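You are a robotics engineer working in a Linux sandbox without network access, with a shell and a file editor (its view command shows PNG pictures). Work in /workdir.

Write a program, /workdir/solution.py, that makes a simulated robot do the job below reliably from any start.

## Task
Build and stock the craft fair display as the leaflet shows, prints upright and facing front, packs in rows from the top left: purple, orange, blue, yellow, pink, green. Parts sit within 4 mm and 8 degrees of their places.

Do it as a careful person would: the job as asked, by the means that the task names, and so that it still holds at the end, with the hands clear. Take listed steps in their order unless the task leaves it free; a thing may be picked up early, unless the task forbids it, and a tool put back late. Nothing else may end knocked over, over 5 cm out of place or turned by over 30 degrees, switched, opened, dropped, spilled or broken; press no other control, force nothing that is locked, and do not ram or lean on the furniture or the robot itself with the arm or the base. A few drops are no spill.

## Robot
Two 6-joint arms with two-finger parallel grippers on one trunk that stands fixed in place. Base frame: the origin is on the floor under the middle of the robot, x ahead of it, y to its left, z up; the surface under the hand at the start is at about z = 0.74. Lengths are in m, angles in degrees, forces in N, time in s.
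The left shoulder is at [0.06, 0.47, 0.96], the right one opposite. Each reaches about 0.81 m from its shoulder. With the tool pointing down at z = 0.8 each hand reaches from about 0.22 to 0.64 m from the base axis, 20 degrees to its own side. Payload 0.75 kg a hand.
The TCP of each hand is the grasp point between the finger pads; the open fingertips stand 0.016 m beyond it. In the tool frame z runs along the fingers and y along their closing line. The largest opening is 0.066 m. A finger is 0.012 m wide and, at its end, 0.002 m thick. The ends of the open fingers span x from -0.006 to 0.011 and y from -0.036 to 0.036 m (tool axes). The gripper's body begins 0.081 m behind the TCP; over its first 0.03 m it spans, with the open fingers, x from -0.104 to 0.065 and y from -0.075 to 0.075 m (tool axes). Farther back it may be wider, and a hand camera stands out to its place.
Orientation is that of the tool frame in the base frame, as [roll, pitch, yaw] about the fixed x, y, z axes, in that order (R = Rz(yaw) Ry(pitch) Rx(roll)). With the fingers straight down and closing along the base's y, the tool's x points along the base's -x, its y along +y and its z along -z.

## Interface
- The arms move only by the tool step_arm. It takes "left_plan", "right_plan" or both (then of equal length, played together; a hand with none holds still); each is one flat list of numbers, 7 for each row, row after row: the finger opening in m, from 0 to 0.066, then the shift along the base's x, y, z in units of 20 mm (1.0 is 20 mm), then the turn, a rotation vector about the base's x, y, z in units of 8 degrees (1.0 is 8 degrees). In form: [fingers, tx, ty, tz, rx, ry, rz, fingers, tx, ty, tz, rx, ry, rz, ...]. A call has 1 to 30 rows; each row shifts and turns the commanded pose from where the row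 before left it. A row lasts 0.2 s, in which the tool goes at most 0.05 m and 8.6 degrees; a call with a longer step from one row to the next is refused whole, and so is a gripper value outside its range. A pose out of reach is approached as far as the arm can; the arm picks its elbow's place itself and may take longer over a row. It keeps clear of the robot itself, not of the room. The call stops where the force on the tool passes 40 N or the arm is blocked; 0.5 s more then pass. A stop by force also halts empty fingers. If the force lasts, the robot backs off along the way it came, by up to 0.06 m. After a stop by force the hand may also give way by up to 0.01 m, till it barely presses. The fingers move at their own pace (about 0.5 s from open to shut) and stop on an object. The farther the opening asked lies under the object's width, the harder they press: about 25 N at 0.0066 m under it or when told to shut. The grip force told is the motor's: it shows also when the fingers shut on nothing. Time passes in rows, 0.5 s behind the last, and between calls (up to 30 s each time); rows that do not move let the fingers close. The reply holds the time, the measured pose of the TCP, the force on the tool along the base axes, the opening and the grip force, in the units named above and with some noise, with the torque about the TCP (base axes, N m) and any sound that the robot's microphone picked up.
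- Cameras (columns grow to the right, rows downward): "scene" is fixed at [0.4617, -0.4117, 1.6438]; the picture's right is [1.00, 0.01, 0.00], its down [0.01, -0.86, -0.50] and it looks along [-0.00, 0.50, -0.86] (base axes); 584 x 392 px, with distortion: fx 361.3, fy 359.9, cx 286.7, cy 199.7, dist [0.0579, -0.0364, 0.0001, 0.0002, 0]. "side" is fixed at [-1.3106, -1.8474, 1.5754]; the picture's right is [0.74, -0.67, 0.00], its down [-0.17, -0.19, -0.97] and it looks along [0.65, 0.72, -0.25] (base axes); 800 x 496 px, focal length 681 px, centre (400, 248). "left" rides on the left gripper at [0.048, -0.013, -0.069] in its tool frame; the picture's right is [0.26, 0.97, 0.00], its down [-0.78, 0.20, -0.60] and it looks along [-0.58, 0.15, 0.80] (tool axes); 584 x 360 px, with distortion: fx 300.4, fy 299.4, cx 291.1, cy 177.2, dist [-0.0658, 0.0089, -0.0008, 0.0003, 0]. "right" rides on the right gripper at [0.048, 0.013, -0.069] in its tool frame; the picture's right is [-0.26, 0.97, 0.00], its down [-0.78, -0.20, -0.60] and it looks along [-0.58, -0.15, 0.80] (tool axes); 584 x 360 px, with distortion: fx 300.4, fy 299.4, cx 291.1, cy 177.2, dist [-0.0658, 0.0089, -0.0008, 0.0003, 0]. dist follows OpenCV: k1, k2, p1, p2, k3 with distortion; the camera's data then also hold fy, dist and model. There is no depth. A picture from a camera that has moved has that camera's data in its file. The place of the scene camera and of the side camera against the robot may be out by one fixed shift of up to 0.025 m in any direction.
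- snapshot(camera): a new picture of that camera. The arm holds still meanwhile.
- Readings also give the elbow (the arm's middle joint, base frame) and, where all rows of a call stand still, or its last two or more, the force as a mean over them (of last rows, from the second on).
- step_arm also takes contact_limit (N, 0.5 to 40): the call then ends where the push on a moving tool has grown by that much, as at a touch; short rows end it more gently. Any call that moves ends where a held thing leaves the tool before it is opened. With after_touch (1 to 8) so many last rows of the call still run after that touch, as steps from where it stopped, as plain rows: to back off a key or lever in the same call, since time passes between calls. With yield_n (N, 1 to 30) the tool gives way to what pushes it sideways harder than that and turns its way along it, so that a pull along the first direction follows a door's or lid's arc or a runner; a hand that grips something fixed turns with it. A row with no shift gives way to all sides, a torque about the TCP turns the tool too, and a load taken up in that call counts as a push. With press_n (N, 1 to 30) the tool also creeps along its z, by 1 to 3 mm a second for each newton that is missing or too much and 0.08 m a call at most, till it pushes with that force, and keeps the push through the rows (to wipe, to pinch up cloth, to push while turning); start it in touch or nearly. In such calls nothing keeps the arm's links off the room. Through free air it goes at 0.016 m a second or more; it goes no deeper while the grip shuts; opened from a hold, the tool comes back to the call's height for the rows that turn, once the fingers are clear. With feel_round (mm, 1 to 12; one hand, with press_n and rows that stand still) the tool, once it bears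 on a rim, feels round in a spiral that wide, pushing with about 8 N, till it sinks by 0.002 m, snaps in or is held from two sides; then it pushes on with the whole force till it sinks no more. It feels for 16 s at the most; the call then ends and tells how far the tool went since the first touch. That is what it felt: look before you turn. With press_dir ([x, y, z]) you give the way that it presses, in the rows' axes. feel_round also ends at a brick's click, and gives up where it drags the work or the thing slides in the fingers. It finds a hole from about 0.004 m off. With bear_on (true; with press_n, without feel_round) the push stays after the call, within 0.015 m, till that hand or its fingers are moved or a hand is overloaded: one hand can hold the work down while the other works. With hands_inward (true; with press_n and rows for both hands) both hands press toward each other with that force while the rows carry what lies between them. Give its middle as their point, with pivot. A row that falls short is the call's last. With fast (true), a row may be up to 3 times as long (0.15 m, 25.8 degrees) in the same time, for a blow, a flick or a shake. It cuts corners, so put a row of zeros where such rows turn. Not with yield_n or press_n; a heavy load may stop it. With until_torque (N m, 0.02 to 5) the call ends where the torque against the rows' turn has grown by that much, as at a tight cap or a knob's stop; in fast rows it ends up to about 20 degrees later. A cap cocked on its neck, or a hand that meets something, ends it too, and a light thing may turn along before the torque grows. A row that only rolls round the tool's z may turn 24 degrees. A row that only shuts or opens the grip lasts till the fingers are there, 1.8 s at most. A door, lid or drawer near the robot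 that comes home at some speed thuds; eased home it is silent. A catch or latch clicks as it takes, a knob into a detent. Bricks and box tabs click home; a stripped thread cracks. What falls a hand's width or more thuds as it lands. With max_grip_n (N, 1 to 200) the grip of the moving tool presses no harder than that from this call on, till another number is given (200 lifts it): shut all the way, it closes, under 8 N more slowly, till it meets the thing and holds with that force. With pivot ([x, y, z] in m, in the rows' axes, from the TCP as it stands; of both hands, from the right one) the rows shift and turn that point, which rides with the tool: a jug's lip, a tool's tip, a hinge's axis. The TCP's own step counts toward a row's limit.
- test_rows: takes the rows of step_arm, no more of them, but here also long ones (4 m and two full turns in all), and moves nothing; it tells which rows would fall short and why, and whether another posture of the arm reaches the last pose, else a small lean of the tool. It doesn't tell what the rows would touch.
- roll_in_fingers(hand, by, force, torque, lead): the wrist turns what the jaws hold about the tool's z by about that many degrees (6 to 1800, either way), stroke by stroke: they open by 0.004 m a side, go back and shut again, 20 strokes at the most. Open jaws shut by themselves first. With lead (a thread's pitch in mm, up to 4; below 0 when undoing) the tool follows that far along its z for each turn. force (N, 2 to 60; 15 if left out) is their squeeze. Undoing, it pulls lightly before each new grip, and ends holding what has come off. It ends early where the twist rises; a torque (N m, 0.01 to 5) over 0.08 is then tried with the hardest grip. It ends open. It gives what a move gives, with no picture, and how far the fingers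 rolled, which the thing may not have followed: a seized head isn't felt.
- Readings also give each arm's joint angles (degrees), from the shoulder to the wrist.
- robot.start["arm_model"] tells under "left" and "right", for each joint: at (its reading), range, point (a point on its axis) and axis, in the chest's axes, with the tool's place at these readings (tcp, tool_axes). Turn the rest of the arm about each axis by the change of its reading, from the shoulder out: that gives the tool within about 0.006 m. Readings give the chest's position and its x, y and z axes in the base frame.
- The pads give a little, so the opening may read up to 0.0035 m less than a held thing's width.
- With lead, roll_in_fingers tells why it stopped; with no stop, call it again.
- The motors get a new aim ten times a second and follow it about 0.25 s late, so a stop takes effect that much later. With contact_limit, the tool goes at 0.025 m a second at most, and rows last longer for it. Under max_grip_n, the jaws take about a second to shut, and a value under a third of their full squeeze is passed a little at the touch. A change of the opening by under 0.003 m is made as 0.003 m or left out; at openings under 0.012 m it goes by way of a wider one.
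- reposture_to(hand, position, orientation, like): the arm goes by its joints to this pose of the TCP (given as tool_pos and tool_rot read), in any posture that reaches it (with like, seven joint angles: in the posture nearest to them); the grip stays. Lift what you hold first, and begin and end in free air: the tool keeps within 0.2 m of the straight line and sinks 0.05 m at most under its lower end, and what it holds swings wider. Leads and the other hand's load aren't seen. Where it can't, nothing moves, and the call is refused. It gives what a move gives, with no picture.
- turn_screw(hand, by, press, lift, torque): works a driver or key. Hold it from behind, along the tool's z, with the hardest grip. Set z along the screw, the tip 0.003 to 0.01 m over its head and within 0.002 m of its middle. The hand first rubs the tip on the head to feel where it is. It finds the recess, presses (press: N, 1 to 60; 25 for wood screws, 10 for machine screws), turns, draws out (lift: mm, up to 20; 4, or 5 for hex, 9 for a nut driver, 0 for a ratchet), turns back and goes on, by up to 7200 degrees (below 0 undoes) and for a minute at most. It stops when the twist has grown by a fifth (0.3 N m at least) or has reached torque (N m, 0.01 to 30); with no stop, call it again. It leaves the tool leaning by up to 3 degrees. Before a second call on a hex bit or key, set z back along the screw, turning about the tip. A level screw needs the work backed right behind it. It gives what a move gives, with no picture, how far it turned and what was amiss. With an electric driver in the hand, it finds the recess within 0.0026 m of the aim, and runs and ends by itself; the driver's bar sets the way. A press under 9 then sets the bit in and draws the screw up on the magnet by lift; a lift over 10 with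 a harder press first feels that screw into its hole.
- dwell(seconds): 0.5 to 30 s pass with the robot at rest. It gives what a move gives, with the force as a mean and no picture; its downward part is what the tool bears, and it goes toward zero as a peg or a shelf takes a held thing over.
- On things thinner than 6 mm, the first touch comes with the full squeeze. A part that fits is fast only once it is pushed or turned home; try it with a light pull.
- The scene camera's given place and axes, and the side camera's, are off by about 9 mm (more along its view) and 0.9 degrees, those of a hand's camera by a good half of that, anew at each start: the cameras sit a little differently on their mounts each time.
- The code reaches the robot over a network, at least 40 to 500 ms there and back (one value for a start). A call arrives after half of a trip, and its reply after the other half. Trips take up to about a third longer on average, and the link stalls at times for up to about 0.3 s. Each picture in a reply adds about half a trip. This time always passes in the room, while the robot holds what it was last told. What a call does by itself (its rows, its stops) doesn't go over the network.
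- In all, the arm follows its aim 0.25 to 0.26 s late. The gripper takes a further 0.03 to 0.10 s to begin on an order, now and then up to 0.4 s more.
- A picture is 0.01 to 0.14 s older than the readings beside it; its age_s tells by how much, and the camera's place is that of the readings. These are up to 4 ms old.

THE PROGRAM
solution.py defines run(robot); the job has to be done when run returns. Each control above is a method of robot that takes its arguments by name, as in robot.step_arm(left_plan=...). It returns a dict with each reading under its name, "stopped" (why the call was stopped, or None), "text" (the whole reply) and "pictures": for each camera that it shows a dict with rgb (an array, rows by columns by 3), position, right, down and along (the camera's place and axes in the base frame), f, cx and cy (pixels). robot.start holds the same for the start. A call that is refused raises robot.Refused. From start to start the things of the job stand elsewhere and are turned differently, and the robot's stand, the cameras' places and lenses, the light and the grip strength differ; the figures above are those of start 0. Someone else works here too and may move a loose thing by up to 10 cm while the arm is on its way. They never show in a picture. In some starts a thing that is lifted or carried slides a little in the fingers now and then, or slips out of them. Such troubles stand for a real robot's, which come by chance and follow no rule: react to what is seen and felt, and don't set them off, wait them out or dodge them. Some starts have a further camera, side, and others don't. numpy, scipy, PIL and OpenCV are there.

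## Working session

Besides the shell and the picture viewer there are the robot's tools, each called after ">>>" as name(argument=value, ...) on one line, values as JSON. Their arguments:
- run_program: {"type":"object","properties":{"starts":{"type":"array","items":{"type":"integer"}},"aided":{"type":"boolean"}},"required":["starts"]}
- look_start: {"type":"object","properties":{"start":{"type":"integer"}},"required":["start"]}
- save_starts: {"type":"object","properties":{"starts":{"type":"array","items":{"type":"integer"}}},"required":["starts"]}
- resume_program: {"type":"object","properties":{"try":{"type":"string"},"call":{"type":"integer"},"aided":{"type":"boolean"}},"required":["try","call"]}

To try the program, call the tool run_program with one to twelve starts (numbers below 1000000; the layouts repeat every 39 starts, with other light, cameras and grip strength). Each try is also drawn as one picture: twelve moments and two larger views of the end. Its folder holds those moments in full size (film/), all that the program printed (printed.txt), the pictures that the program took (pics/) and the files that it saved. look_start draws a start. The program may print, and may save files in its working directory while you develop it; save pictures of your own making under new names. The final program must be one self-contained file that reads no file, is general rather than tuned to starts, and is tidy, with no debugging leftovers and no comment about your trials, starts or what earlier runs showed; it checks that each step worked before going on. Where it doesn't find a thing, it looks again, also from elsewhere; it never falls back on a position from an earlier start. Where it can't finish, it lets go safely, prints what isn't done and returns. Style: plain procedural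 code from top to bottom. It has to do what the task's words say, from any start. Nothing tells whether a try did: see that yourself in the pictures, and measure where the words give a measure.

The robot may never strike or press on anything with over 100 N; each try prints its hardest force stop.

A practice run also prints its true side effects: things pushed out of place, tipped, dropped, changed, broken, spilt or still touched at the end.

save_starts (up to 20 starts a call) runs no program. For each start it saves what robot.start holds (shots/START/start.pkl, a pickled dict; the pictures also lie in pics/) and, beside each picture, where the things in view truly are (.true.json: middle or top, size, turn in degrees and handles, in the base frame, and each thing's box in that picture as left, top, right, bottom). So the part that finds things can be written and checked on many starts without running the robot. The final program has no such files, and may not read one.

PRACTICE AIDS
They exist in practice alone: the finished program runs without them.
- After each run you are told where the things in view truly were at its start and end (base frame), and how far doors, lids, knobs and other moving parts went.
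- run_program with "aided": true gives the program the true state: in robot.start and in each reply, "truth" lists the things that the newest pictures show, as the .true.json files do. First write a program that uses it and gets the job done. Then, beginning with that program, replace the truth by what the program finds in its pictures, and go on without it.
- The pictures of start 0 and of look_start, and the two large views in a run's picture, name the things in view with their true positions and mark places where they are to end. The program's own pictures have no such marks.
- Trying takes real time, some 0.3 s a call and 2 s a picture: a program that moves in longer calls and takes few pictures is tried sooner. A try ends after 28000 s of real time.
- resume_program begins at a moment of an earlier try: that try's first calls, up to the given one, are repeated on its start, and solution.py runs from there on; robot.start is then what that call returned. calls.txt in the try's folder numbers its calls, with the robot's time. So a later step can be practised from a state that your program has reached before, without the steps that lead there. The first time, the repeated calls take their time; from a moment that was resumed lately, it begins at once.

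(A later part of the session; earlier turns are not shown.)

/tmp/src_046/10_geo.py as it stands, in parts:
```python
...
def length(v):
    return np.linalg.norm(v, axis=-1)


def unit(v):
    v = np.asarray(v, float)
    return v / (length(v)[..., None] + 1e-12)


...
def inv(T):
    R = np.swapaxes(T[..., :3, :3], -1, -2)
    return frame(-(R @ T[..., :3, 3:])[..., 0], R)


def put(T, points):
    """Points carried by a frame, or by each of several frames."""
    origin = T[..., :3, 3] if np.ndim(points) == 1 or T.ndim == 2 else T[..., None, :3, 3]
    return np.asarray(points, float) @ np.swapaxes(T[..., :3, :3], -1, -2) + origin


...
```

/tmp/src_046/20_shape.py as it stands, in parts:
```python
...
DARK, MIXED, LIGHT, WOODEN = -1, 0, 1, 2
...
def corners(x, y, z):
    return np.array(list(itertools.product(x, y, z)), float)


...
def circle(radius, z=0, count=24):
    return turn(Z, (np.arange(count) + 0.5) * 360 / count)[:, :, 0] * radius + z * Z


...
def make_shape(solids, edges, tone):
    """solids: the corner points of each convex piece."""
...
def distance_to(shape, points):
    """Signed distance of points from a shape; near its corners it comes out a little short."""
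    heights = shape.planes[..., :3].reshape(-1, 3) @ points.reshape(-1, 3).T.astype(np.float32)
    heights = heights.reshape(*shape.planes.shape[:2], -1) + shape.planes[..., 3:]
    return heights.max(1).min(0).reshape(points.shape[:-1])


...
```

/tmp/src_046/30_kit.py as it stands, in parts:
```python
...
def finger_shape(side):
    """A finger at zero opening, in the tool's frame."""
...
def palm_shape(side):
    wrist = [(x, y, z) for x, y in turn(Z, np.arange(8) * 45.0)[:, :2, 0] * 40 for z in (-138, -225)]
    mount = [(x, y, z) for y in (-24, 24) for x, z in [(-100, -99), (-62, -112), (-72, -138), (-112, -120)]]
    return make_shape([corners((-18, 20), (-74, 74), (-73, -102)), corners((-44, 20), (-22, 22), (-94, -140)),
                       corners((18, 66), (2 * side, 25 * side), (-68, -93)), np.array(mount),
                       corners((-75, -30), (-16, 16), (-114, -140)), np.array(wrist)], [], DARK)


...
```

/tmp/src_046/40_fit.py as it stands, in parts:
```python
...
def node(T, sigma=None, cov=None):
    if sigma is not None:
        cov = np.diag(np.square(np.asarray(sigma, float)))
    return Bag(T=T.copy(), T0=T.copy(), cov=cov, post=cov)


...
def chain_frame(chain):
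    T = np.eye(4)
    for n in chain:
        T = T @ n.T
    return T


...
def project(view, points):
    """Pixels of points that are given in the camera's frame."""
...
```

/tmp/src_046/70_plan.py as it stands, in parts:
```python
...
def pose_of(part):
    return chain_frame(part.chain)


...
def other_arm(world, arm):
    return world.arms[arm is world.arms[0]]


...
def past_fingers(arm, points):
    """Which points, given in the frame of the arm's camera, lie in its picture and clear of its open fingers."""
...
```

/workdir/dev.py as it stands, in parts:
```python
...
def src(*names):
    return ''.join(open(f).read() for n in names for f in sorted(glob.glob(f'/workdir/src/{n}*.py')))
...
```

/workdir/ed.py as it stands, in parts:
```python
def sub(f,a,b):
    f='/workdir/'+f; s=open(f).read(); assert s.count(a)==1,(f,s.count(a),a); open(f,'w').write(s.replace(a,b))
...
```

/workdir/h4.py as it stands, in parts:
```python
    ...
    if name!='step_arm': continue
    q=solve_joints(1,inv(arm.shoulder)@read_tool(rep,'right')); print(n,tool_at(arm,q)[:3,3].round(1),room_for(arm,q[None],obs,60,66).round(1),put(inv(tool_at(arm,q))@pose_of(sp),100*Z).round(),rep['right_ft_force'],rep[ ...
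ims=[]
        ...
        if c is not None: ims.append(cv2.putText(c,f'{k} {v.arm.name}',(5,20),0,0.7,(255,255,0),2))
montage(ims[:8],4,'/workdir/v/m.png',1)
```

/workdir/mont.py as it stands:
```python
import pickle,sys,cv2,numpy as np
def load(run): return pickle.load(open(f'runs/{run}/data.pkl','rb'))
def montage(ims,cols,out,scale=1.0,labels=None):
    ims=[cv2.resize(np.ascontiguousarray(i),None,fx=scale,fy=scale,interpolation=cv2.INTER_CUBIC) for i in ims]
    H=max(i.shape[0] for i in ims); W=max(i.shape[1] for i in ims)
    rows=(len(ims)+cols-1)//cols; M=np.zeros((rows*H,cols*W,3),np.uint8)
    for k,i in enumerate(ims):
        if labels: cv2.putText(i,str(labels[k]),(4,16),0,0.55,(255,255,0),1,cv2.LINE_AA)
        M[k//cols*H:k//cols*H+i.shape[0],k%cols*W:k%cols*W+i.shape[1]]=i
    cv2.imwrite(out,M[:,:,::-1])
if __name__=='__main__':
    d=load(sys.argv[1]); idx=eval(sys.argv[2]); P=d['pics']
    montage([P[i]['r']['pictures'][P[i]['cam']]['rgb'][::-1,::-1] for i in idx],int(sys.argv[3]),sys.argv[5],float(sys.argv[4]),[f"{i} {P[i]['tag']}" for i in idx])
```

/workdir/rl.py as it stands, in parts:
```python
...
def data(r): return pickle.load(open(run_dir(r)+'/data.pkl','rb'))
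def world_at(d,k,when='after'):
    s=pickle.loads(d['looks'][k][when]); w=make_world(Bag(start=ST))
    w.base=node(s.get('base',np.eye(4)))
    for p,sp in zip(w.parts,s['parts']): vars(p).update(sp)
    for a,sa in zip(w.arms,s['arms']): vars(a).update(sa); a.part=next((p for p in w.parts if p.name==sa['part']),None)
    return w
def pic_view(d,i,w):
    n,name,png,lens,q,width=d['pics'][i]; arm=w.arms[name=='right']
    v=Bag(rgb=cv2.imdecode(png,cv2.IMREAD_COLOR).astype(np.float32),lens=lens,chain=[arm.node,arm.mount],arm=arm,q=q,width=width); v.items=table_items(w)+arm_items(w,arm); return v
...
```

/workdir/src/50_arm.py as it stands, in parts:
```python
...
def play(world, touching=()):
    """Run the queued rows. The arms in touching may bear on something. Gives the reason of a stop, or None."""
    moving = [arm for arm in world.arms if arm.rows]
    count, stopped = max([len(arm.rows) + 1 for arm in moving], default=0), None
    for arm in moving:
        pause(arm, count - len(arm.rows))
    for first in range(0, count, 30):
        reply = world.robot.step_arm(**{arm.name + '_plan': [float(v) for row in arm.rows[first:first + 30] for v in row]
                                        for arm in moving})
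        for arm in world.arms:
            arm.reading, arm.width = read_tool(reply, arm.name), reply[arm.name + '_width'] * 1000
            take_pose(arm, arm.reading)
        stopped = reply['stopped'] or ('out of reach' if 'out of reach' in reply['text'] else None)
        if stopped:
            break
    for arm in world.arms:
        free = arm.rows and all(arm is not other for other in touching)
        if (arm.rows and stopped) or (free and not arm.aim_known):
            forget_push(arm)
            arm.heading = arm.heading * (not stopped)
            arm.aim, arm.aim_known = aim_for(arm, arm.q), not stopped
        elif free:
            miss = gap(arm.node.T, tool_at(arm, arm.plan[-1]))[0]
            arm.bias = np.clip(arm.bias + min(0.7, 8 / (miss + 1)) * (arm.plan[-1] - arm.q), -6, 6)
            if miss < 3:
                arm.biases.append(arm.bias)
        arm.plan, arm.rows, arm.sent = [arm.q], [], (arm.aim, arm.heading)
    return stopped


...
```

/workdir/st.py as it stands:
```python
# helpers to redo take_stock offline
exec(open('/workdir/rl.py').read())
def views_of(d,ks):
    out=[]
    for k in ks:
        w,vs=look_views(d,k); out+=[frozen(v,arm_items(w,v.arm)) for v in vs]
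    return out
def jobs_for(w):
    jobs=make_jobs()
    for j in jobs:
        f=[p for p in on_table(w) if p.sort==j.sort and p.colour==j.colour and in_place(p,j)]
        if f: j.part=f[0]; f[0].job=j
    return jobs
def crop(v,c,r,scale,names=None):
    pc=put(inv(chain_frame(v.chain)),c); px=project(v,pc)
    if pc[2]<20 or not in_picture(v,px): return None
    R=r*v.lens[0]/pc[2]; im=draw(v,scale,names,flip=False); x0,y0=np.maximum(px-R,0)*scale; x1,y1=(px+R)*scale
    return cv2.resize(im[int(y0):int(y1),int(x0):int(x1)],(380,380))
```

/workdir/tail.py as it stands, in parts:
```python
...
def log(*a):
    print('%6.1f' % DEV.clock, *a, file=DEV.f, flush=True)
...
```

```bash
cd /workdir; cat > h6.py <<'EOF'
exec(open('st.py').read())
R=pickle.load(open('/tmp/near.pkl','rb'))
rail=corners((-18,20),(-74,74),(-73,-102))
old=make_shape([rail,corners((-44,20),(-22,22),(-94,-140))],[],DARK)
A=make_shape([np.vstack([rail,corners((-44,20),(-22,22),(-94,-140))])],[],DARK)
rows=[]
for f,n,k,name,side,loc,N,F,M in R:
    dA=distance_to(A,loc.astype(float)); dO=distance_to(old,loc.astype(float))
    i=dA.argmin()
    if dA[i]<4: rows.append((round(dA[i],1),round(dO.min(),1),f,n,name,N[i],loc[i].round(),F,M))
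rows.sort(key=lambda r:r[0]); seen={}
for r in rows:
    key=(r[2],r[4],r[5]); seen[key]=seen.get(key,0)+1
    if seen[key]<=1: print(*r)
print(len(rows))
EOF
OMP_NUM_THREADS=1 python h6.py | head -70; grep -n "def distance_to" -A14 src/20_shape.py
```

```text
-18.0 -3.5 026_start110 196 left side 1 [ -25.  -20. -105.] [-10.1, 7.4, 0.9] [0.02, 0.01, -0.03]
-9.7 -0.5 045_start171 242 left side 2 [-25. -22. -91.] [-8.0, 4.8, 6.2] [0.28, -0.14, 0.06]
-8.9 -1.1 034_start151 136 left side 2 [-30. -21. -94.] [-11.2, 6.5, 3.2] [0.3, -0.12, 0.05]
-8.8 -0.7 029_start112 235 left side 2 [-27. -21. -92.] [-6.0, 2.3, 3.3] [0.33, -0.1, 0.02]
-7.3 9.7 036_start167 26 right pack 1 [-31.  32. -93.] [0.4, 1.2, 2.2] [0.07, 0.06, 0.01]
-6.8 10.0 033_start102 25 right pack 1 [-31.  32. -92.] [1.7, 2.1, 1.5] [0.04, -0.23, -0.08]
-6.5 9.3 028_start63 27 right pack 1 [-32.  31. -93.] [0.7, 0.6, 1.7] [0.02, -0.32, -0.01]
-5.8 10.3 045_start180 24 right pack 1 [-32.  32. -92.] [-4.8, -3.8, 3.4] [-0.04, -0.17, -0.14]
-5.5 10.4 026_start102 24 right pack 1 [-33.  32. -92.] [-3.7, -2.8, 4.6] [-0.01, -0.16, -0.12]
-5.5 10.5 027_start63 25 right pack 1 [-33.  33. -93.] [-3.5, -3.4, 3.2] [-0.03, -0.16, -0.13]
-5.5 11.0 031_start141 23 right pack 1 [-32.  33. -92.] [-3.6, -3.9, 3.2] [-0.01, -0.13, -0.13]
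-5.3 9.9 044_start50 195 right pack 1 [-33.  32. -93.] [-2.4, -2.8, 4.0] [0.03, 0.14, 0.03]
-5.1 10.6 032_start102 23 right pack 1 [-33.  33. -92.] [-2.8, -3.5, 4.2] [-0.03, -0.16, -0.17]
-4.4 10.8 030_start128 26 right pack 1 [-33.  35. -90.] [-4.4, -2.7, 5.0] [-0.02, 0.04, -0.04]
-4.4 9.8 044_start42 117 right pack 1 [-34.  32. -93.] [-3.8, -4.3, 2.9] [-0.02, -0.14, -0.12]
-3.4 -1.4 026_start104 225 right pack 2 [-18. -32. -78.] [-3.4, -0.4, 8.5] [0.27, 0.53, -0.1]
-3.0 7.5 026_start104 219 right spray [-27. -50. -92.] [1.8, 0.5, 3.8] [0.11, 0.32, 0.09]
-2.8 -0.7 031_start143 212 right pack 2 [-17. -33. -76.] [-3.2, -1.6, 5.8] [0.09, 0.19, -0.02]
-2.0 8.2 031_start143 206 right spray [-27. -51. -91.] [1.8, 1.6, 2.2] [0.07, 0.22, -0.03]
-2.0 8.3 046_start182 218 right spray [-27. -51. -93.] [-2.8, -2.4, 16.1] [0.91, 1.58, 0.24]
-1.9 1.2 031_start144 138 left side 1 [-38. -28. -91.] [3.2, -2.5, 0.8] [0.06, 0.19, 0.0]
-1.8 8.8 031_start145 223 right pack 2 [-30.  31. -85.] [-2.3, -0.2, 3.9] [-0.06, 0.34, -0.13]
-1.7 8.7 027_start67 212 right pack 2 [-29.  31. -84.] [-2.3, -2.2, 3.4] [-0.01, -0.16, -0.07]
-1.6 9.4 045_start171 555 right pack 2 [-30.  30. -85.] [-4.5, -2.2, 4.1] [0.04, -0.03, 0.05]
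-1.4 8.9 046_start186 198 right pack 2 [-29. -31. -84.] [0.8, 0.1, 2.4] [0.01, -0.05, 0.08]
-1.4 9.1 046_start187 194 right pack 2 [-29.  32. -84.] [-2.4, -1.5, 4.1] [0.01, -0.04, -0.06]
-1.3 9.4 027_start70 242 right pack 2 [-30. -30. -85.] [-4.0, -2.3, 3.2] [0.0, -0.13, 0.06]
-1.3 9.0 029_start120 204 right pack 2 [-29.  29. -84.] [-5.2, -1.5, 4.5] [-0.06, -0.01, -0.13]
-1.2 9.7 026_start110 255 right pack 2 [-30.  29. -84.] [-6.2, -2.1, 5.2] [0.01, -0.09, 0.07]
-1.2 9.8 028_start63 258 right pack 2 [-30. -30. -84.] [-4.4, -1.2, 6.6] [-0.02, 0.37, 0.1]
-1.1 1.1 026_start100 136 left side 1 [-39. -28. -91.] [-3.9, 3.0, 1.2] [0.04, -0.08, -0.02]
-1.1 12.9 027_start65 265 right spray [ -29.  -50. -117.] [-2.6, -2.6, 4.3] [0.03, 0.14, 0.07]
-0.9 10.0 027_start63 265 right pack 2 [-30. -29. -84.] [-3.8, -1.2, 3.1] [0.03, -0.21, -0.1]
-0.9 9.4 034_start151 238 right pack 2 [-29.  29. -83.] [0.2, -0.5, 3.4] [-0.08, -0.16, -0.03]
-0.9 9.7 034_start155 222 right pack 2 [-31. -31. -84.] [1.2, 0.8, 2.6] [0.0, 0.18, -0.07]
-0.6 -0.0 026_start105 150 left side 1 [-43. -20. -94.] [3.2, -2.1, 2.5] [0.03, 0.24, -0.04]
-0.6 1.7 031_start137 217 left side 1 [-40. -26. -92.] [3.2, -3.1, 1.8] [0.14, 0.1, -0.04]
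-0.6 10.3 034_start147 202 right pack 2 [-30.  29. -84.] [1.2, 1.3, 3.0] [0.01, 0.13, -0.07]
-0.6 9.9 034_start148 212 right pack 2 [-30.  29. -83.] [-6.0, -2.3, 7.3] [0.06, 0.33, 0.05]
-0.5 10.1 027_start69 245 right pack 2 [-31. -30. -84.] [-2.4, -1.8, 2.8] [-0.01, -0.05, 0.1]
-0.4 10.1 046_start182 262 right pack 2 [-31.  29. -84.] [-2.3, -1.6, 4.1] [0.01, 0.18, 0.04]
-0.3 1.9 030_start133 173 left side 1 [-39. -28. -91.] [2.8, -2.4, 2.3] [0.06, 0.11, 0.02]
-0.3 9.3 045_start179 213 right pack 2 [-31.  30. -84.] [-1.8, -0.1, 0.8] [0.04, -0.12, 0.04]
-0.2 10.5 046_start190 211 right pack 2 [-31.  29. -84.] [-3.9, -0.3, 3.8] [-0.02, -0.14, -0.1]
-0.1 2.6 045_start179 151 left side 1 [-39. -31. -90.] [-2.8, 1.1, 3.2] [-0.01, 0.04, 0.03]
0.1 11.5 029_start116 23 right side 1 [-33.  45. -86.] [-0.1, 1.3, 5.0] [-0.15, -0.03, -0.03]
0.1 10.3 031_start138 226 right pack 2 [-31.  29. -84.] [-4.9, -0.8, 2.8] [-0.02, -0.19, -0.08]
0.2 9.3 030_start128 202 right pack 2 [-29. -29. -82.] [-2.4, -1.5, 2.4] [0.02, -0.17, -0.04]
0.4 14.0 028_start65 242 right spray [ -30.  -50. -118.] [-3.7, -1.2, 3.1] [-0.05, -0.17, -0.11]
0.4 10.3 046_start189 234 right pack 2 [-30.  30. -82.] [-1.6, -2.1, 4.5] [-0.02, 0.11, 0.04]
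0.5 2.2 034_start155 160 left side 2 [-40. -26. -90.] [-7.5, 5.9, -0.5] [0.02, -0.03, 0.02]
0.5 11.0 046_start216 258 right pack 2 [-31.  29. -83.] [-3.5, -0.1, 2.8] [-0.03, 0.18, -0.12]
0.6 4.5 026_start101 152 left side 1 [-38. -35. -88.] [1.7, -1.6, 1.0] [-0.05, 0.03, 0.03]
0.6 5.6 029_start114 136 left side 1 [-36. -39. -87.] [1.4, 0.2, 2.2] [0.05, 0.1, -0.06]
0.6 2.3 034_start154 144 left side 1 [-41. -28. -91.] [3.5, -2.4, 2.3] [0.09, 0.11, -0.02]
0.6 1.9 044_start44 107 right side 2 [  21.   63. -109.] [-9.9, -3.6, 0.6] [0.07, 0.04, -0.03]
0.6 10.6 045_start173 231 right pack 2 [-32.  29. -83.] [-2.4, 0.1, 3.8] [0.0, 0.19, -0.08]
0.7 2.6 029_start115 136 left side 1 [-40. -30. -90.] [1.3, -1.6, 2.0] [0.03, 0.13, -0.01]
0.9 2.8 030_start125 134 left side 1 [-40. -32. -90.] [0.5, -0.6, 3.0] [0.15, 0.07, -0.05]
0.9 12.5 046_start190 23 right side 1 [-34.  44. -85.] [9.6, 5.0, 8.7] [-0.04, 0.31, 0.02]
1.0 12.2 046_start185 24 right side 1 [-33.  45. -84.] [-2.3, -1.4, 5.8] [-0.01, -0.11, -0.02]
1.1 2.8 034_start153 135 left side 1 [-40. -27. -90.] [-3.5, 2.5, 1.2] [-0.05, -0.04, 0.02]
1.1 12.5 046_start210 24 right side 1 [-34.  45. -86.] [8.2, 3.6, 7.9] [-0.18, 0.27, -0.02]
1.2 11.9 026_start109 24 right side 1 [-33.  46. -83.] [1.4, 1.1, 2.1] [-0.07, 0.15, -0.06]
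1.2 12.4 031_start138 23 right side 1 [-34.  45. -85.] [1.0, 0.9, 3.7] [-0.14, 0.16, 0.01]
1.2 6.7 032_start100 148 left side 1 [-36. -38. -86.] [-8.1, 5.3, 0.2] [-0.02, -0.16, 0.01]
1.2 12.9 034_start151 24 right side 1 [-34.  44. -84.] [-10.4, -6.3, 3.0] [0.07, -0.21, -0.01]
1.2 9.3 046_start212 115 left side 1 [-27. -58. -90.] [11.5, -7.2, -2.8] [-0.02, -0.18, 0.13]
1.3 4.5 031_start140 161 left side 1 [-38. -32. -88.] [0.0, -0.7, 2.1] [-0.02, 0.09, -0.02]
1.3 4.8 031_start141 183 left side 2 [-38. -32. -88.] [-2.3, 2.5, 2.0] [-0.12, 0.05, -0.01]
118:def distance_to(shape, points):
119-    """Signed distance of points from a shape; near its corners it comes out a little short."""
120-    heights = shape.planes[..., :3].reshape(-1, 3) @ points.reshape(-1, 3).T.astype(np.float32)
121-    heights = heights.reshape(*shape.planes.shape[:2], -1) + shape.planes[..., 3:]
122-    return heights.max(1).min(0).reshape(points.shape[:-1])
123-
124-
125-def box_distance(shape, points):
126-    return length(np.maximum(np.abs(points - shape.centre) - shape.half, 0))
127-
128-
129-def skin(solids, spacing):
130-    """Points all over the solids, those on corners and edges preferred."""
131-    rims, faces = [], []
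132-    for solid in solids:Exception ignored on flushing sys.stdout:
BrokenPipeError: [Errno 32] Broken pipe
```

```bash
cd /workdir; cat > h7.py <<'EOF'
exec(open('st.py').read())
cands=[]
for r in ('046_start182','046_start183','046_start184','046_start210','046_start216','046_start212'):
    d=data(r)
    for k,L in enumerate(d['looks']):
        if len(L['arms'])<2: continue
        w=world_at(d,k)
        for i in L['pics']:
            name=d['pics'][i][1]; a=w.arms[name=='right']; o=other_arm(w,a)
            cam=a.node.T@a.mount.T
            for sy in (-1,1):
                P=np.array([-20,50*sy,-95.])
                pc=put(inv(cam)@o.node.T,P); eye=put(inv(o.node.T),cam[:3,3])-P
                if pc[2]>50 and abs(pc[0]/pc[2])<.85 and abs(pc[1]/pc[2])<.48 and past_fingers(a,pc[None])[0]: cands.append((r,k,i,length(eye),unit(eye)*[1,sy,1],sy,o.width))
print(len(cands))
ims=[];lab=[]
for wide in (1,0):
  for want in [(0,1,0),(-.3,.6,.7),(-1,0,0),(-.2,.2,1)]:
    r,k,i,dist,e,sy,wd=max([c for c in cands if (c[6]>50)==wide],key=lambda c:c[4]@unit(np.array(want,float))-c[3]/1500)
    d=data(r); w=world_at(d,k); v=pic_view(d,i,w); o=other_arm(w,v.arm); F=inv(chain_frame(v.chain))@o.node.T; S=4
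    im=cv2.resize((255*(np.clip(v.rgb,0,255)/255)**0.45).astype(np.uint8),None,fx=S,fy=S,interpolation=cv2.INTER_CUBIC)
    for s,col in ((palm_shape(o.side).solids[0],(255,0,0)),(finger_shape(sy).solids[2]+Y*sy*wd/2,(0,255,0))):
        for a,b in itertools.combinations(s,2):
            if (np.abs(a-b)>1e-6).sum()==1:
                pa,pb=[((project(v,put(F,x))+.5)*S).astype(int) for x in (a,b)]
                cv2.line(im,tuple(map(int,pa)),tuple(map(int,pb)),col,1,cv2.LINE_AA)
    cv2.circle(im,tuple(map(int,(project(v,put(F,np.array([-28,51*sy,-98.])))+.5)*S)),4,(255,255,0),-1)
    c=(project(v,put(F,np.array([-10,40*sy,-90.])))*S).astype(int); R=int(300*S*70/dist)
    im=cv2.copyMakeBorder(im,R,R,R,R,cv2.BORDER_CONSTANT)[c[1]:c[1]+2*R,c[0]:c[0]+2*R]
    ims.append(cv2.resize(im,(480,480))); lab.append(f'{k} {e.round(1)} {dist:.0f} w{wd:.0f}')
montage(ims,4,'/workdir/v/m.png',1,lab)
for r,n in (('026_start104',219),('031_start143',206),('027_start65',265)):
    d=data(r)
    for j in range(n-1,n+4):
        name,kw,rep,_=d['calls'][j-1]
        if name=='step_arm': print(r,j,rep['right_width'],rep['right_ft_force'],rep['right_moment'])
EOF
OMP_NUM_THREADS=1 python h7.py; grep -n "n219\|n22[0-3]" runs/026_start104/log.txt | cut -c1-200;  grep -n "n20[5-9]" runs/031_start143/log.txt | cut -c1-200
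```

```text
113
026_start104 219 0.066 [1.8, 0.5, 3.8] [0.11, 0.32, 0.09]
026_start104 221 0.066 [-1.5, -0.8, 10.5] [0.55, 0.84, -0.25]
026_start104 222 0.066 [4.8, 0.8, 16.6] [0.83, 1.52, -0.3]
031_start143 206 0.066 [1.8, 1.6, 2.2] [0.07, 0.22, -0.03]
031_start143 208 0.066 [-1.3, -1.0, 13.0] [0.61, 1.23, -0.22]
031_start143 209 0.066 [5.9, 1.9, 14.8] [0.84, 1.56, -0.26]
027_start65 264 0.066 [-3.3, -1.2, 2.8] [0.04, 0.16, 0.03]
027_start65 265 0.066 [-2.6, -2.6, 4.3] [0.03, 0.14, 0.07]
027_start65 266 0.066 [-4.2, -2.4, 2.8] [-0.03, -0.2, -0.12]
027_start65 267 0.0588 [-3.5, -0.8, 2.2] [-0.01, -0.16, -0.1]
027_start65 268 0.0588 [5.4, 2.4, -5.2] [-0.06, -0.18, 0.02]
298: 442.5     play n219 r 26 at [ -76.8 -393.9   77.4] miss [-2.9 -0.4 -4.6] dq [ 0.05  0.62  0.46 -0.77  0.57  1.48] w 66.0 F [1.8 0.5 3.8]
299: 442.5   look#39 n220 0.8s known 0.98/860 r [ 0.2  0.2  0.2 -0.1  0.1  0. ]
302: 445.2     play n221 r 4 at [ -50.4 -392.6   77.9] miss [2.9 0.7 7.7] dq [ 0.14 -0.8  -0.21  0.72  0.28  2.13] w 66.0 F [-1.5 -0.8 10.5]
303: 446.5     play n222 r 2 at [ -49.3 -393.4   77.9] miss [ 4.  -0.2  7.6] dq [-0.17 -0.73 -0.29  0.17  0.24  2.03] w 66.0 F [ 4.8  0.8 16.6]
304: 447.8     play n223 r 2 at [ -49.1 -392.    77.9] miss [4.2 1.2 7.7] dq [-0.26 -0.66 -0.24 -0.84  0.35  2.22] w 66.0 F [ 3.5  1.  22.8]
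277: 414.4   look#39 n205 1.2s known 0.97/1348 r [-0.2 -0.6 -0.5  0.1 -0.1  0. ] l [ 0.2 -0.5  0.4 -0.1 -0.   0.1]
282: 422.6     play n206 r 26 at [ -77.4 -394.4   78.7] miss [-3.5 -0.7 -3.6] dq [ 0.    0.28  0.62 -0.75  0.29  0.96] w 66.0 F [1.8 1.6 2.2]
283: 422.6   look#40 n207 0.6s known 0.99/784 r [ 0.3  0.3  0.2  0.   0.  -0. ]
286: 425.1     play n208 r 4 at [ -47.3 -393.8   77.1] miss [ 6.  -0.5  6.8] dq [-0.21 -0.27 -0.69  0.35  0.59  2.85] w 66.0 F [-1.3 -1.  13. ]
287: 426.3     play n209 r 2 at [ -47.5 -392.2   76.6] miss [5.8 1.1 6.3] dq [-0.3  -0.2  -0.61 -0.75  0.55  3.45] w 66.0 F [ 5.9  1.9 14.8]
```

View /workdir/v/m.png

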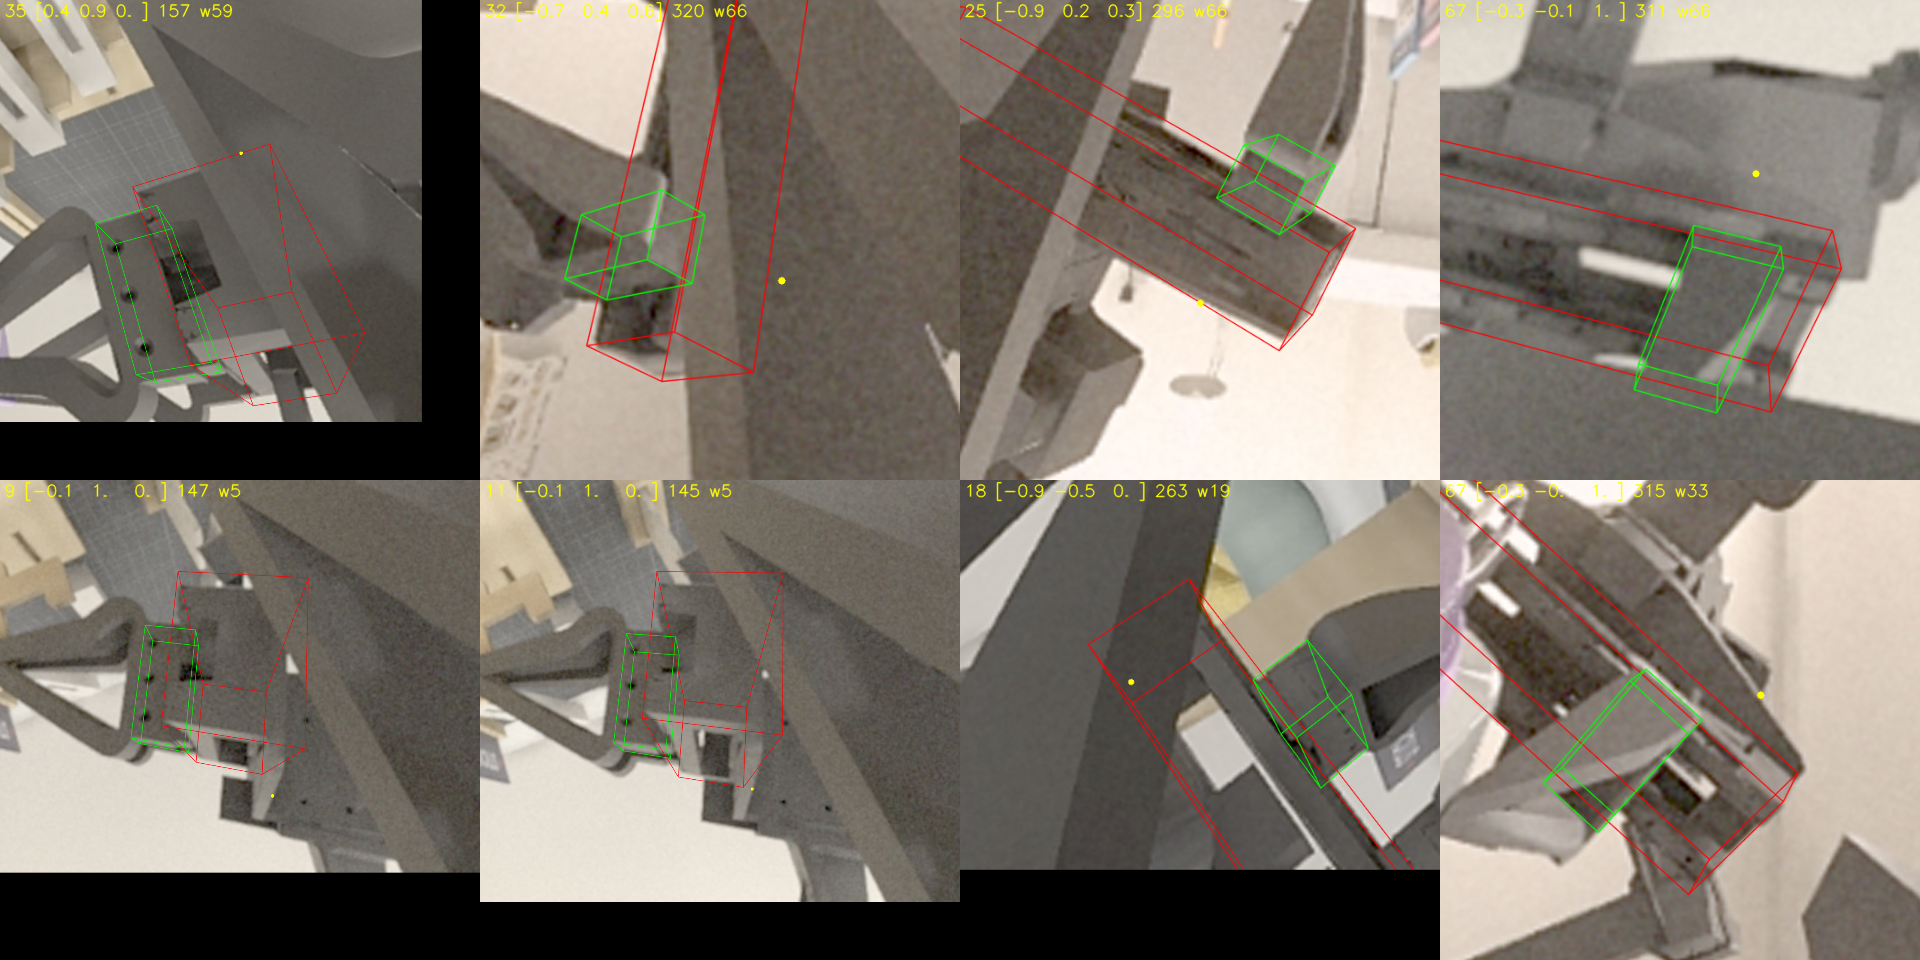

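```bash
cd /workdir; sed -n '/^def spray/,/^def part_kinds/p' src/30_kit.py | head -120; grep -n "bulk" src/*.py | cut -c1-170
```

```text
def spray_shape():
    """A square bottle with round corners, a collar, a cap, and a ring on its +x side."""
    def square(inset, z, count=24):
        return circle(7.5 - inset, z, count) + 9.3 * np.sign(circle(1, 0, count))

    rings = [[circle(1), square(1.8, 0), square(0, 1.4), square(0, 59.5), square(3, 61)],
             [circle(1, 66), circle(12, 66), circle(12, 79.5), circle(10.6, 79.5)],
             [circle(10.6, 80.5), circle(10.6, 100.8), circle(9.4, 102), circle(1, 102)],
             put(frame((22, 0, 77)) @ spin(1, -np.arange(0, 361, 22.5)), circle(1.05, 0, 8) + 9 * X)]
    edges = [e for row in rings for e in round_edges(row)]
    edges += [edge(a, b, a + b - 132 * Z, a + b - 132 * Z, Z, rule=4, runs_on=9)
              for a, b in zip(circle(12, 66), np.roll(circle(12, 66), 1, 0))]
    solids = [np.vstack(row) for row in [(square(0, 0.5, 8), square(0, 59.5, 8), circle(9, 65, 8)),
                                         (circle(12, 66, 12), circle(12, 79.5, 12)), (circle(10.6, 79.5, 12), circle(10.6, 101.5, 12))]]
    shape = make_shape(solids, edges, MIXED)
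    shape.bulk = make_shape(solids + [corners((11, 32.2), (-1.5, 1.5), (66.5, 87.5))], [], MIXED)
    return shape


def grid(x, y, z):
    return corners(*(np.atleast_1d(v) for v in (x, y, z)))


def make_grips(bulk, pinches, sink=0):
    """pinches: for each way of taking the part, the closing axis, the width, the points and a surcharge.
    With sink, the points lie off its faces, and the fingertips go on by so much, down to what it lies on."""
    frames, widths, costs = [], [], []
    for axis, width, points, surcharge in pinches:
        reference = Z if abs(axis[2]) < 0.5 else X
        ways = turn(axis, np.arange(0, 360, 15.0)) @ reference
        for y in (axis, -axis):
            R = np.stack([np.cross(y, ways), np.broadcast_to(y, ways.shape), ways], -1)
            frames.append((frame(points[:, None], R) @ frame(-PAD)).reshape(-1, 4, 4))
            widths += [width] * len(frames[-1])
            costs += [surcharge] * len(frames[-1])
    frames, widths = np.concatenate(frames), np.array(widths)
    aloof = distance_to(bulk, put(frames, FINGERTIP)) * bool(sink)
    room, costs = np.where(aloof < 4.5, 8.0, 0), np.array(costs) + 4 * (aloof > 3.5)
    for side, back in itertools.product((-1, 1), (0, 20)):
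        close_in(room, make_cloud(palm_skin(side)), drawn_back(frames, back), [(bulk, np.eye(4))])
    for width, back in itertools.product(np.unique(widths), (0, 12, 24)):
        spare = np.where(widths == width, 2.0, -1)
        close_in(spare, hand_shape(1, opening_for(width)).cloud, drawn_back(frames, back), [(bulk, np.eye(4))])
        room[(widths == width) & (spare < 2 - 1.5 * bool(sink))] = 0
    keep = room >= 8
    return Bag(T=frames[keep], width=widths[keep], cost=costs[keep], lean=np.eye(4), sink=sink)


def make_kind(shape, pinches, seat, gates, rests, turns=(0,), lookalikes=np.eye(4)[None], by_rim=(), leans=(), clarity=1):
    """seat: the points that go into its slot; gates: the heights over its place at which it may catch on a rim;
    rests: the ways in which it can lie on the table, in groups, the likelier first; turns: its equal ways round;
    lookalikes: the turns about its middle that leave its outline nearly the same; by_rim: pinches for when it lies flat;
    leans: angles about its length from which the closing fingers roll it straight;
    clarity: how much of its outline shows, beside that of a thing that isn't see-through."""
    def about_middle(T):
        return frame(shape.centre) @ T @ frame(-shape.centre)

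    bulk = getattr(shape, 'bulk', shape)
    grips = make_grips(bulk, pinches)
    shifts = [Bag(**dict(vars(grips), cost=grips.cost + abs(a / 10) ** 3, lean=about_middle(spin(1, a)))) for a in leans]
    if by_rim:
        out = np.outer([-1, 1], shape.half == shape.half.min()) * (shape.half.min() + length(FINGERTIP - PAD) + 2)
        shifts.append(make_grips(bulk, [(axis, width, (points[:, None] + out).reshape(-1, 3), surcharge)
                                        for axis, width, points, surcharge in by_rim], 2 * shape.half.min() + 3))
    return Bag(shape=shape, bulk=bulk, cloud=make_cloud(skin(bulk.solids, 6)), seat=np.array(seat, float), gates=gates,
               depth=gates[0], rests=rests, turns=turns, lookalikes=about_middle(lookalikes), grips=grips,
               makeshifts=shifts, clarity=clarity)


def opening_for(width):
    return int(min(width + 12, WIDE_OPEN))


def part_kinds():
src/30_kit.py:138:    shape.bulk = make_shape(solids + [corners((11, 32.2), (-1.5, 1.5), (66.5, 87.5))], [], MIXED)
src/30_kit.py:146:def make_grips(bulk, pinches, sink=0):
src/30_kit.py:159:    aloof = distance_to(bulk, put(frames, FINGERTIP)) * bool(sink)
src/30_kit.py:162:        close_in(room, make_cloud(palm_skin(side)), drawn_back(frames, back), [(bulk, np.eye(4))])
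src/30_kit.py:165:        close_in(spare, hand_shape(1, opening_for(width)).cloud, drawn_back(frames, back), [(bulk, np.eye(4))])
src/30_kit.py:180:    bulk = getattr(shape, 'bulk', shape)
src/30_kit.py:181:    grips = make_grips(bulk, pinches)
src/30_kit.py:185:        shifts.append(make_grips(bulk, [(axis, width, (points[:, None] + out).reshape(-1, 3), surcharge)
src/30_kit.py:187:    return Bag(shape=shape, bulk=bulk, cloud=make_cloud(skin(bulk.solids, 6)), seat=np.array(seat, float), gates=gates,
src/60_look.py:464:    for shape, T in fixed(world)[:len(world.fixtures)] + bulks(others):
src/70_plan.py:30:def bulks(parts):
src/70_plan.py:31:    return [(p.kind.bulk, pose_of(p)) for p in parts]
src/70_plan.py:35:    return fixed(world) + bulks(p for p in on_table(world) if p is not but)
src/70_plan.py:44:        bodies.append((arm.part.kind.bulk, arm.part.kind.cloud, tool @ in_hand(arm)))
src/80_skill.py:111:              and distance_to(p.kind.bulk, put(inv(pose_of(p)) @ T, PAD)) < 180]
src/90_run.py:108:    return fixed(world) + bulks(staying) + [(world.kinds[job.sort].bulk, job.goal) for job in earlier]
src/90_run.py:120:    close_in(room, part.kind.cloud, pose[None], [(world.kinds[job.sort].bulk, job.goal) for job in jobs if not job.part])
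src/90_run.py:131:    close_in(room, part.kind.cloud, poses, standing(world, part)[2:] + [(world.kinds[job.sort].bulk, job.goal) for job in jobs])
```

```bash
cd /workdir; cat > /tmp/e.py <<'EOF'
exec(open('/workdir/ed.py').read())
sub('src/30_kit.py',"""    return make_shape([corners((-18, 20), (-74, 74), (-73, -102)), corners((-44, 20), (-22, 22), (-94, -140)),
                       corners((18, 66), (2 * side, 25 * side), (-68, -93)), np.array(mount),
""","""    plate = [(x, k * y, z) for x, y in [(-18, 74), (-43, 22)] for k in (-1, 1) for z in (-95, -104)]
    return make_shape([corners((-18, 20), (-74, 74), (-73, -102)), corners((-44, 20), (-22, 22), (-94, -140)),
                       corners((18, 66), (2 * side, 25 * side), (-68, -93)), np.array(mount), np.array(plate),
""")
sub('src/30_kit.py',"""    \"\"\"A square bottle with round corners, a collar, a cap, and a ring on its +x side.\"\"\"""",
"""    \"\"\"A square bottle with round corners, a collar, a cap, and a ring on its +x side. It tips easily, so it gets a wide berth.\"\"\"""")
sub('src/30_kit.py',"""(66.5, 87.5))], [], MIXED)
""","""(66.5, 87.5))], [], MIXED)
    shape.berth = make_shape(shape.bulk.solids + [np.vstack([circle(15, 66, 12), circle(15, 107, 12)])], [], MIXED)
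""")
sub('src/30_kit.py',"""               makeshifts=shifts, clarity=clarity)""","""               makeshifts=shifts, clarity=clarity, berth=getattr(shape, 'berth', bulk))""")
sub('src/70_plan.py',"""    return [(p.kind.bulk, pose_of(p)) for p in parts]""","""    return [(p.kind.berth, pose_of(p)) for p in parts]""")
EOF
python /tmp/e.py; OMP_NUM_THREADS=1 python h4.py | head -20; time OMP_NUM_THREADS=1 timeout 560 python g28.py '046 045 034 031 030'
```

```text
orange pack
13.082992111735795 [[   0.      1.      0.    -20.  ]
 [   0.97    0.      0.26 -389.  ]
 [   0.26    0.     -0.97   62.71]
 [   0.      0.      0.      1.  ]]
spray top 101.5 [(np.float64(0.0), np.float64(65.0), np.float64(20.0)), (np.float64(66.0), np.float64(80.0), np.float64(12.0)), (np.float64(80.0), np.float64(102.0), np.float64(11.0)), (np.float64(66.0), np.float64(88.0), np.float64(32.0))]
0 [ -20. -389.   63.] [60.] [32.9] [  60. -158.  -23.]
12 [ -20. -392.   74.] [60.] [38.7] [  60. -158.  -11.]
25 [ -20. -395.   87.] [60.] [35.3] [  60. -158.    2.]
38 [ -20. -399.   99.] [60.] [31.9] [  60. -158.   15.]
50 [ -20. -402.  111.] [60.] [32.9] [  60. -158.   27.]
62 [ -20. -405.  123.] [60.] [37.1] [  60. -158.   39.]
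74 [ -20. -408.  134.] [60.] [39.6] [  60. -158.   51.]
86 [ -20. -411.  146.] [60.] [50.5] [  60. -158.   63.]
98 [ -20. -414.  157.] [60.] [60.] [  60. -158.   75.]
110 [ -20. -417.  169.] [60.] [60.] [  60. -158.   87.]
back 50.0 66
[[ 40.   53.5  33.8  11.5  79.3 -30.8]
 [ 40.   53.5  33.8  11.5  79.3 -30.8]
 [  7.3  30.6  86.3  20.7  62.4  89.7]
030_start126 orange pack: right 10.5 p[ 0  0 54] a[ 0.87  0.   -0.5 ] -> right 12.6 p[ 0  0 54] a[ 0.71  0.   -0.71] 
031_start143 orange pack: right 10.2 p[ 0  0 54] a[ 0.87  0.   -0.5 ] -> right 13.2 p[ 0 10 53] a[ 0.    0.26 -0.97] H
031_start144 orange pack: right 10.4 p[ 0  0 54] a[ 0.87  0.   -0.5 ] -> right 13.0 p[ 0  0 54] a[ 0.71  0.   -0.71] 
034_start149 purple pack: right 18.2 p[ 0 10 53] a[ 0.    0.5  -0.87] -> right 20.7 p[  0 -10  53] a[ 0.   -0.5  -0.87] H
034_start151 top shelf: left 25.4 p[ 0  0 15] a[ 0.    0.5  -0.87] -> left 36.6 p[  0 -12  15] a[ 0. -0. -1.] H
034_start152 orange pack: right 10.5 p[ 0  0 54] a[ 0.87  0.   -0.5 ] -> right 13.1 p[ 0  0 54] a[ 0.71  0.   -0.71] 
045_start171 top shelf: left 21.8 p[ 0  0 15] a[ 0.   -0.5  -0.87] -> left 37.6 p[  0 -12  15] a[ 0. -0. -1.] H
045_start172 purple pack: right 15.5 p[  0 -10  53] a[ 0. -0. -1.] -> right 17.4 p[ 0  0 53] a[ 0.   -0.5  -0.87] H
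045_start172 orange pack: right 10.8 p[ 0  0 54] a[ 0.87  0.   -0.5 ] -> right 12.6 p[ 0  0 54] a[ 0.71  0.   -0.71] 
046_start182 orange pack: right 10.4 p[ 0  0 46] a[ 0.87  0.   -0.5 ] -> right 13.1 p[ 0 10 53] a[ 0.    0.26 -0.97] H
046_start183 orange pack: right 11.3 p[ 0  0 54] a[ 0.87  0.   -0.5 ] -> right 13.6 p[ 0  0 53] a[ 0. -0. -1.] H
046_start188 purple pack: right 18.1 p[ 0 10 53] a[ 0.    0.5  -0.87] -> right 20.6 p[  0 -10  53] a[ 0.   -0.5  -0.87] H
real	2m1.647s
user	3m42.562s
sys	0m11.820s
```

```bash
cd /workdir; cat > h8.py <<'EOF'
import pickle,glob,re,sys,numpy as np
exec(open('/workdir/dev.py').read()); exec(src('10'))
for f in sorted(sum((glob.glob(f'runs/{x}_start*') for x in sys.argv[1].split()),[])):
    try: d=pickle.load(open(f+'/data.pkl','rb'))
    except Exception: continue
    ctx={}; job=step=''
    for l in open(f+'/log.txt'):
        m=re.search(r'DO_JOB (.*) real',l)
        if m: job=m[1]
        m=re.search(r' (PICK_UP|HAND_OVER|PUT_IN|TAKE_STOCK|GET_CLEAR|PUT_BACK)',l)
        if m: step=m[1]
        m=re.search(r'play n(\d+) (.) (\d+) at (.*) dq',l)
        if m: ctx[int(m[1]),m[2]]=(job,step,m[3],m[4])
    last=None
    for n,(name,kw,rep,_) in enumerate(d['calls'],1):
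        if name!='step_arm': continue
        for a in ('left','right'):
            M=np.array(rep[a+'_moment']); F=np.array(rep[a+'_ft_force'])
            if np.linalg.norm(M)>float(sys.argv[2]):
                c=ctx.get((n,a[0]),('?',)*4)
                if (c[:2],a)!=last: print(f[5:],n,a,F,M,*c)
                last=(c[:2],a)
EOF
OMP_NUM_THREADS=1 python h8.py '030 031 034 045 046' 0.7 | cut -c1-200 | head -70
```

```text
031_start143 208 right [-1.3 -1.  13. ] [ 0.61  1.23 -0.22] orange pack PICK_UP 4 [ -47.3 -393.8   77.1] miss [ 6.  -0.5  6.8]
034_start151 133 left [ 9.8 -4.7  9.4] [ 1.09 -0.13  0.01] top shelf PUT_IN 4 [28.4  7.3 98.1] miss [ 0.4 -0.7 -0.4]
045_start171 155 left [ 2.1 -0.3 10.1] [ 0.75  0.27 -0.2 ] top shelf PUT_IN 4 [30.2  5.1 99. ] miss [ 1.7 -2.9  7.8]
046_start182 218 right [-2.8 -2.4 16.1] [0.91 1.58 0.24] orange pack PICK_UP 25 [ -77.5 -397.2   75.7] miss [-5.  -4.2  1.1]
046_start182 222 right [ 4.9  0.8 27.8] [ 1.34  2.53 -0.53] orange pack GET_CLEAR 2 [ -46.2 -392.9   75.9] miss [-0.2  0.1 -0.5]
```

```bash
cd /workdir; OMP_NUM_THREADS=1 python h8.py '030 031 034 045 046' 0.52 | cut -c1-200 | head -70; for f in runs/0{30,31,34,45,46}_*; do grep -H "SHORT" $f/log.txt | awk '$NF>8' | cut -c6-70; done | head -40
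```

```text
031_start143 208 right [-1.3 -1.  13. ] [ 0.61  1.23 -0.22] orange pack PICK_UP 4 [ -47.3 -393.8   77.1] miss [ 6.  -0.5  6.8]
034_start151 133 left [ 9.8 -4.7  9.4] [ 1.09 -0.13  0.01] top shelf PUT_IN 4 [28.4  7.3 98.1] miss [ 0.4 -0.7 -0.4]
045_start171 155 left [ 2.1 -0.3 10.1] [ 0.75  0.27 -0.2 ] top shelf PUT_IN 4 [30.2  5.1 99. ] miss [ 1.7 -2.9  7.8]
045_start175 355 right [-2.8 -5.6 12.8] [-0.22  0.43  0.3 ] tester spray PUT_IN 3 [ -41.7 -149.1   64.8] miss [0.5 0.5 7.9]
046_start182 218 right [-2.8 -2.4 16.1] [0.91 1.58 0.24] orange pack PICK_UP 25 [ -77.5 -397.2   75.7] miss [-5.  -4.2  1.1]
046_start182 222 right [ 4.9  0.8 27.8] [ 1.34  2.53 -0.53] orange pack GET_CLEAR 2 [ -46.2 -392.9   75.9] miss [-0.2  0.1 -0.5]
046_start185 361 right [ 1.4 -2.4  9.8] [-0.21  0.49  0.35] tester spray PUT_IN 3 [ -40.1 -148.1   67.9] miss [2.1 1.7 4.4]
030_start125/log.txt: 169.0   SHORT left 9.0
030_start130/log.txt: 431.1   SHORT right 9.0
030_start132/log.txt: 578.7   SHORT right 14.3
031_start134/log.txt: 226.4   SHORT left 9.5
031_start135/log.txt: 164.3   SHORT left 9.0
031_start138/log.txt: 210.9   SHORT left 10.3
031_start143/log.txt: 217.0   SHORT left 12.7
031_start143/log.txt: 437.2   SHORT right 10.1
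031_start143/log.txt: 471.9   SHORT right 9.8
034_start148/log.txt: 222.1   SHORT left 9.0
034_start151/log.txt: 209.4   SHORT left 10.3
034_start155/log.txt: 193.0   SHORT left 28.1
034_start157/log.txt: 176.1   SHORT left 8.7
045_start171/log.txt: 550.8   SHORT left 13.8
045_start171/log.txt: 550.8   SHORT left 11.4
045_start172/log.txt: 184.1   SHORT left 8.6
045_start174/log.txt: 162.1   SHORT left 8.7
045_start175/log.txt: 428.0   SHORT left 10.1
045_start177/log.txt: 377.4   SHORT left 10.2
045_start178/log.txt: 205.5   SHORT left 8.5
046_start183/log.txt: 412.6   SHORT right 10.2
046_start210/log.txt: 212.7   SHORT left 9.6
046_start210/log.txt: 265.8   SHORT right 17.1
```

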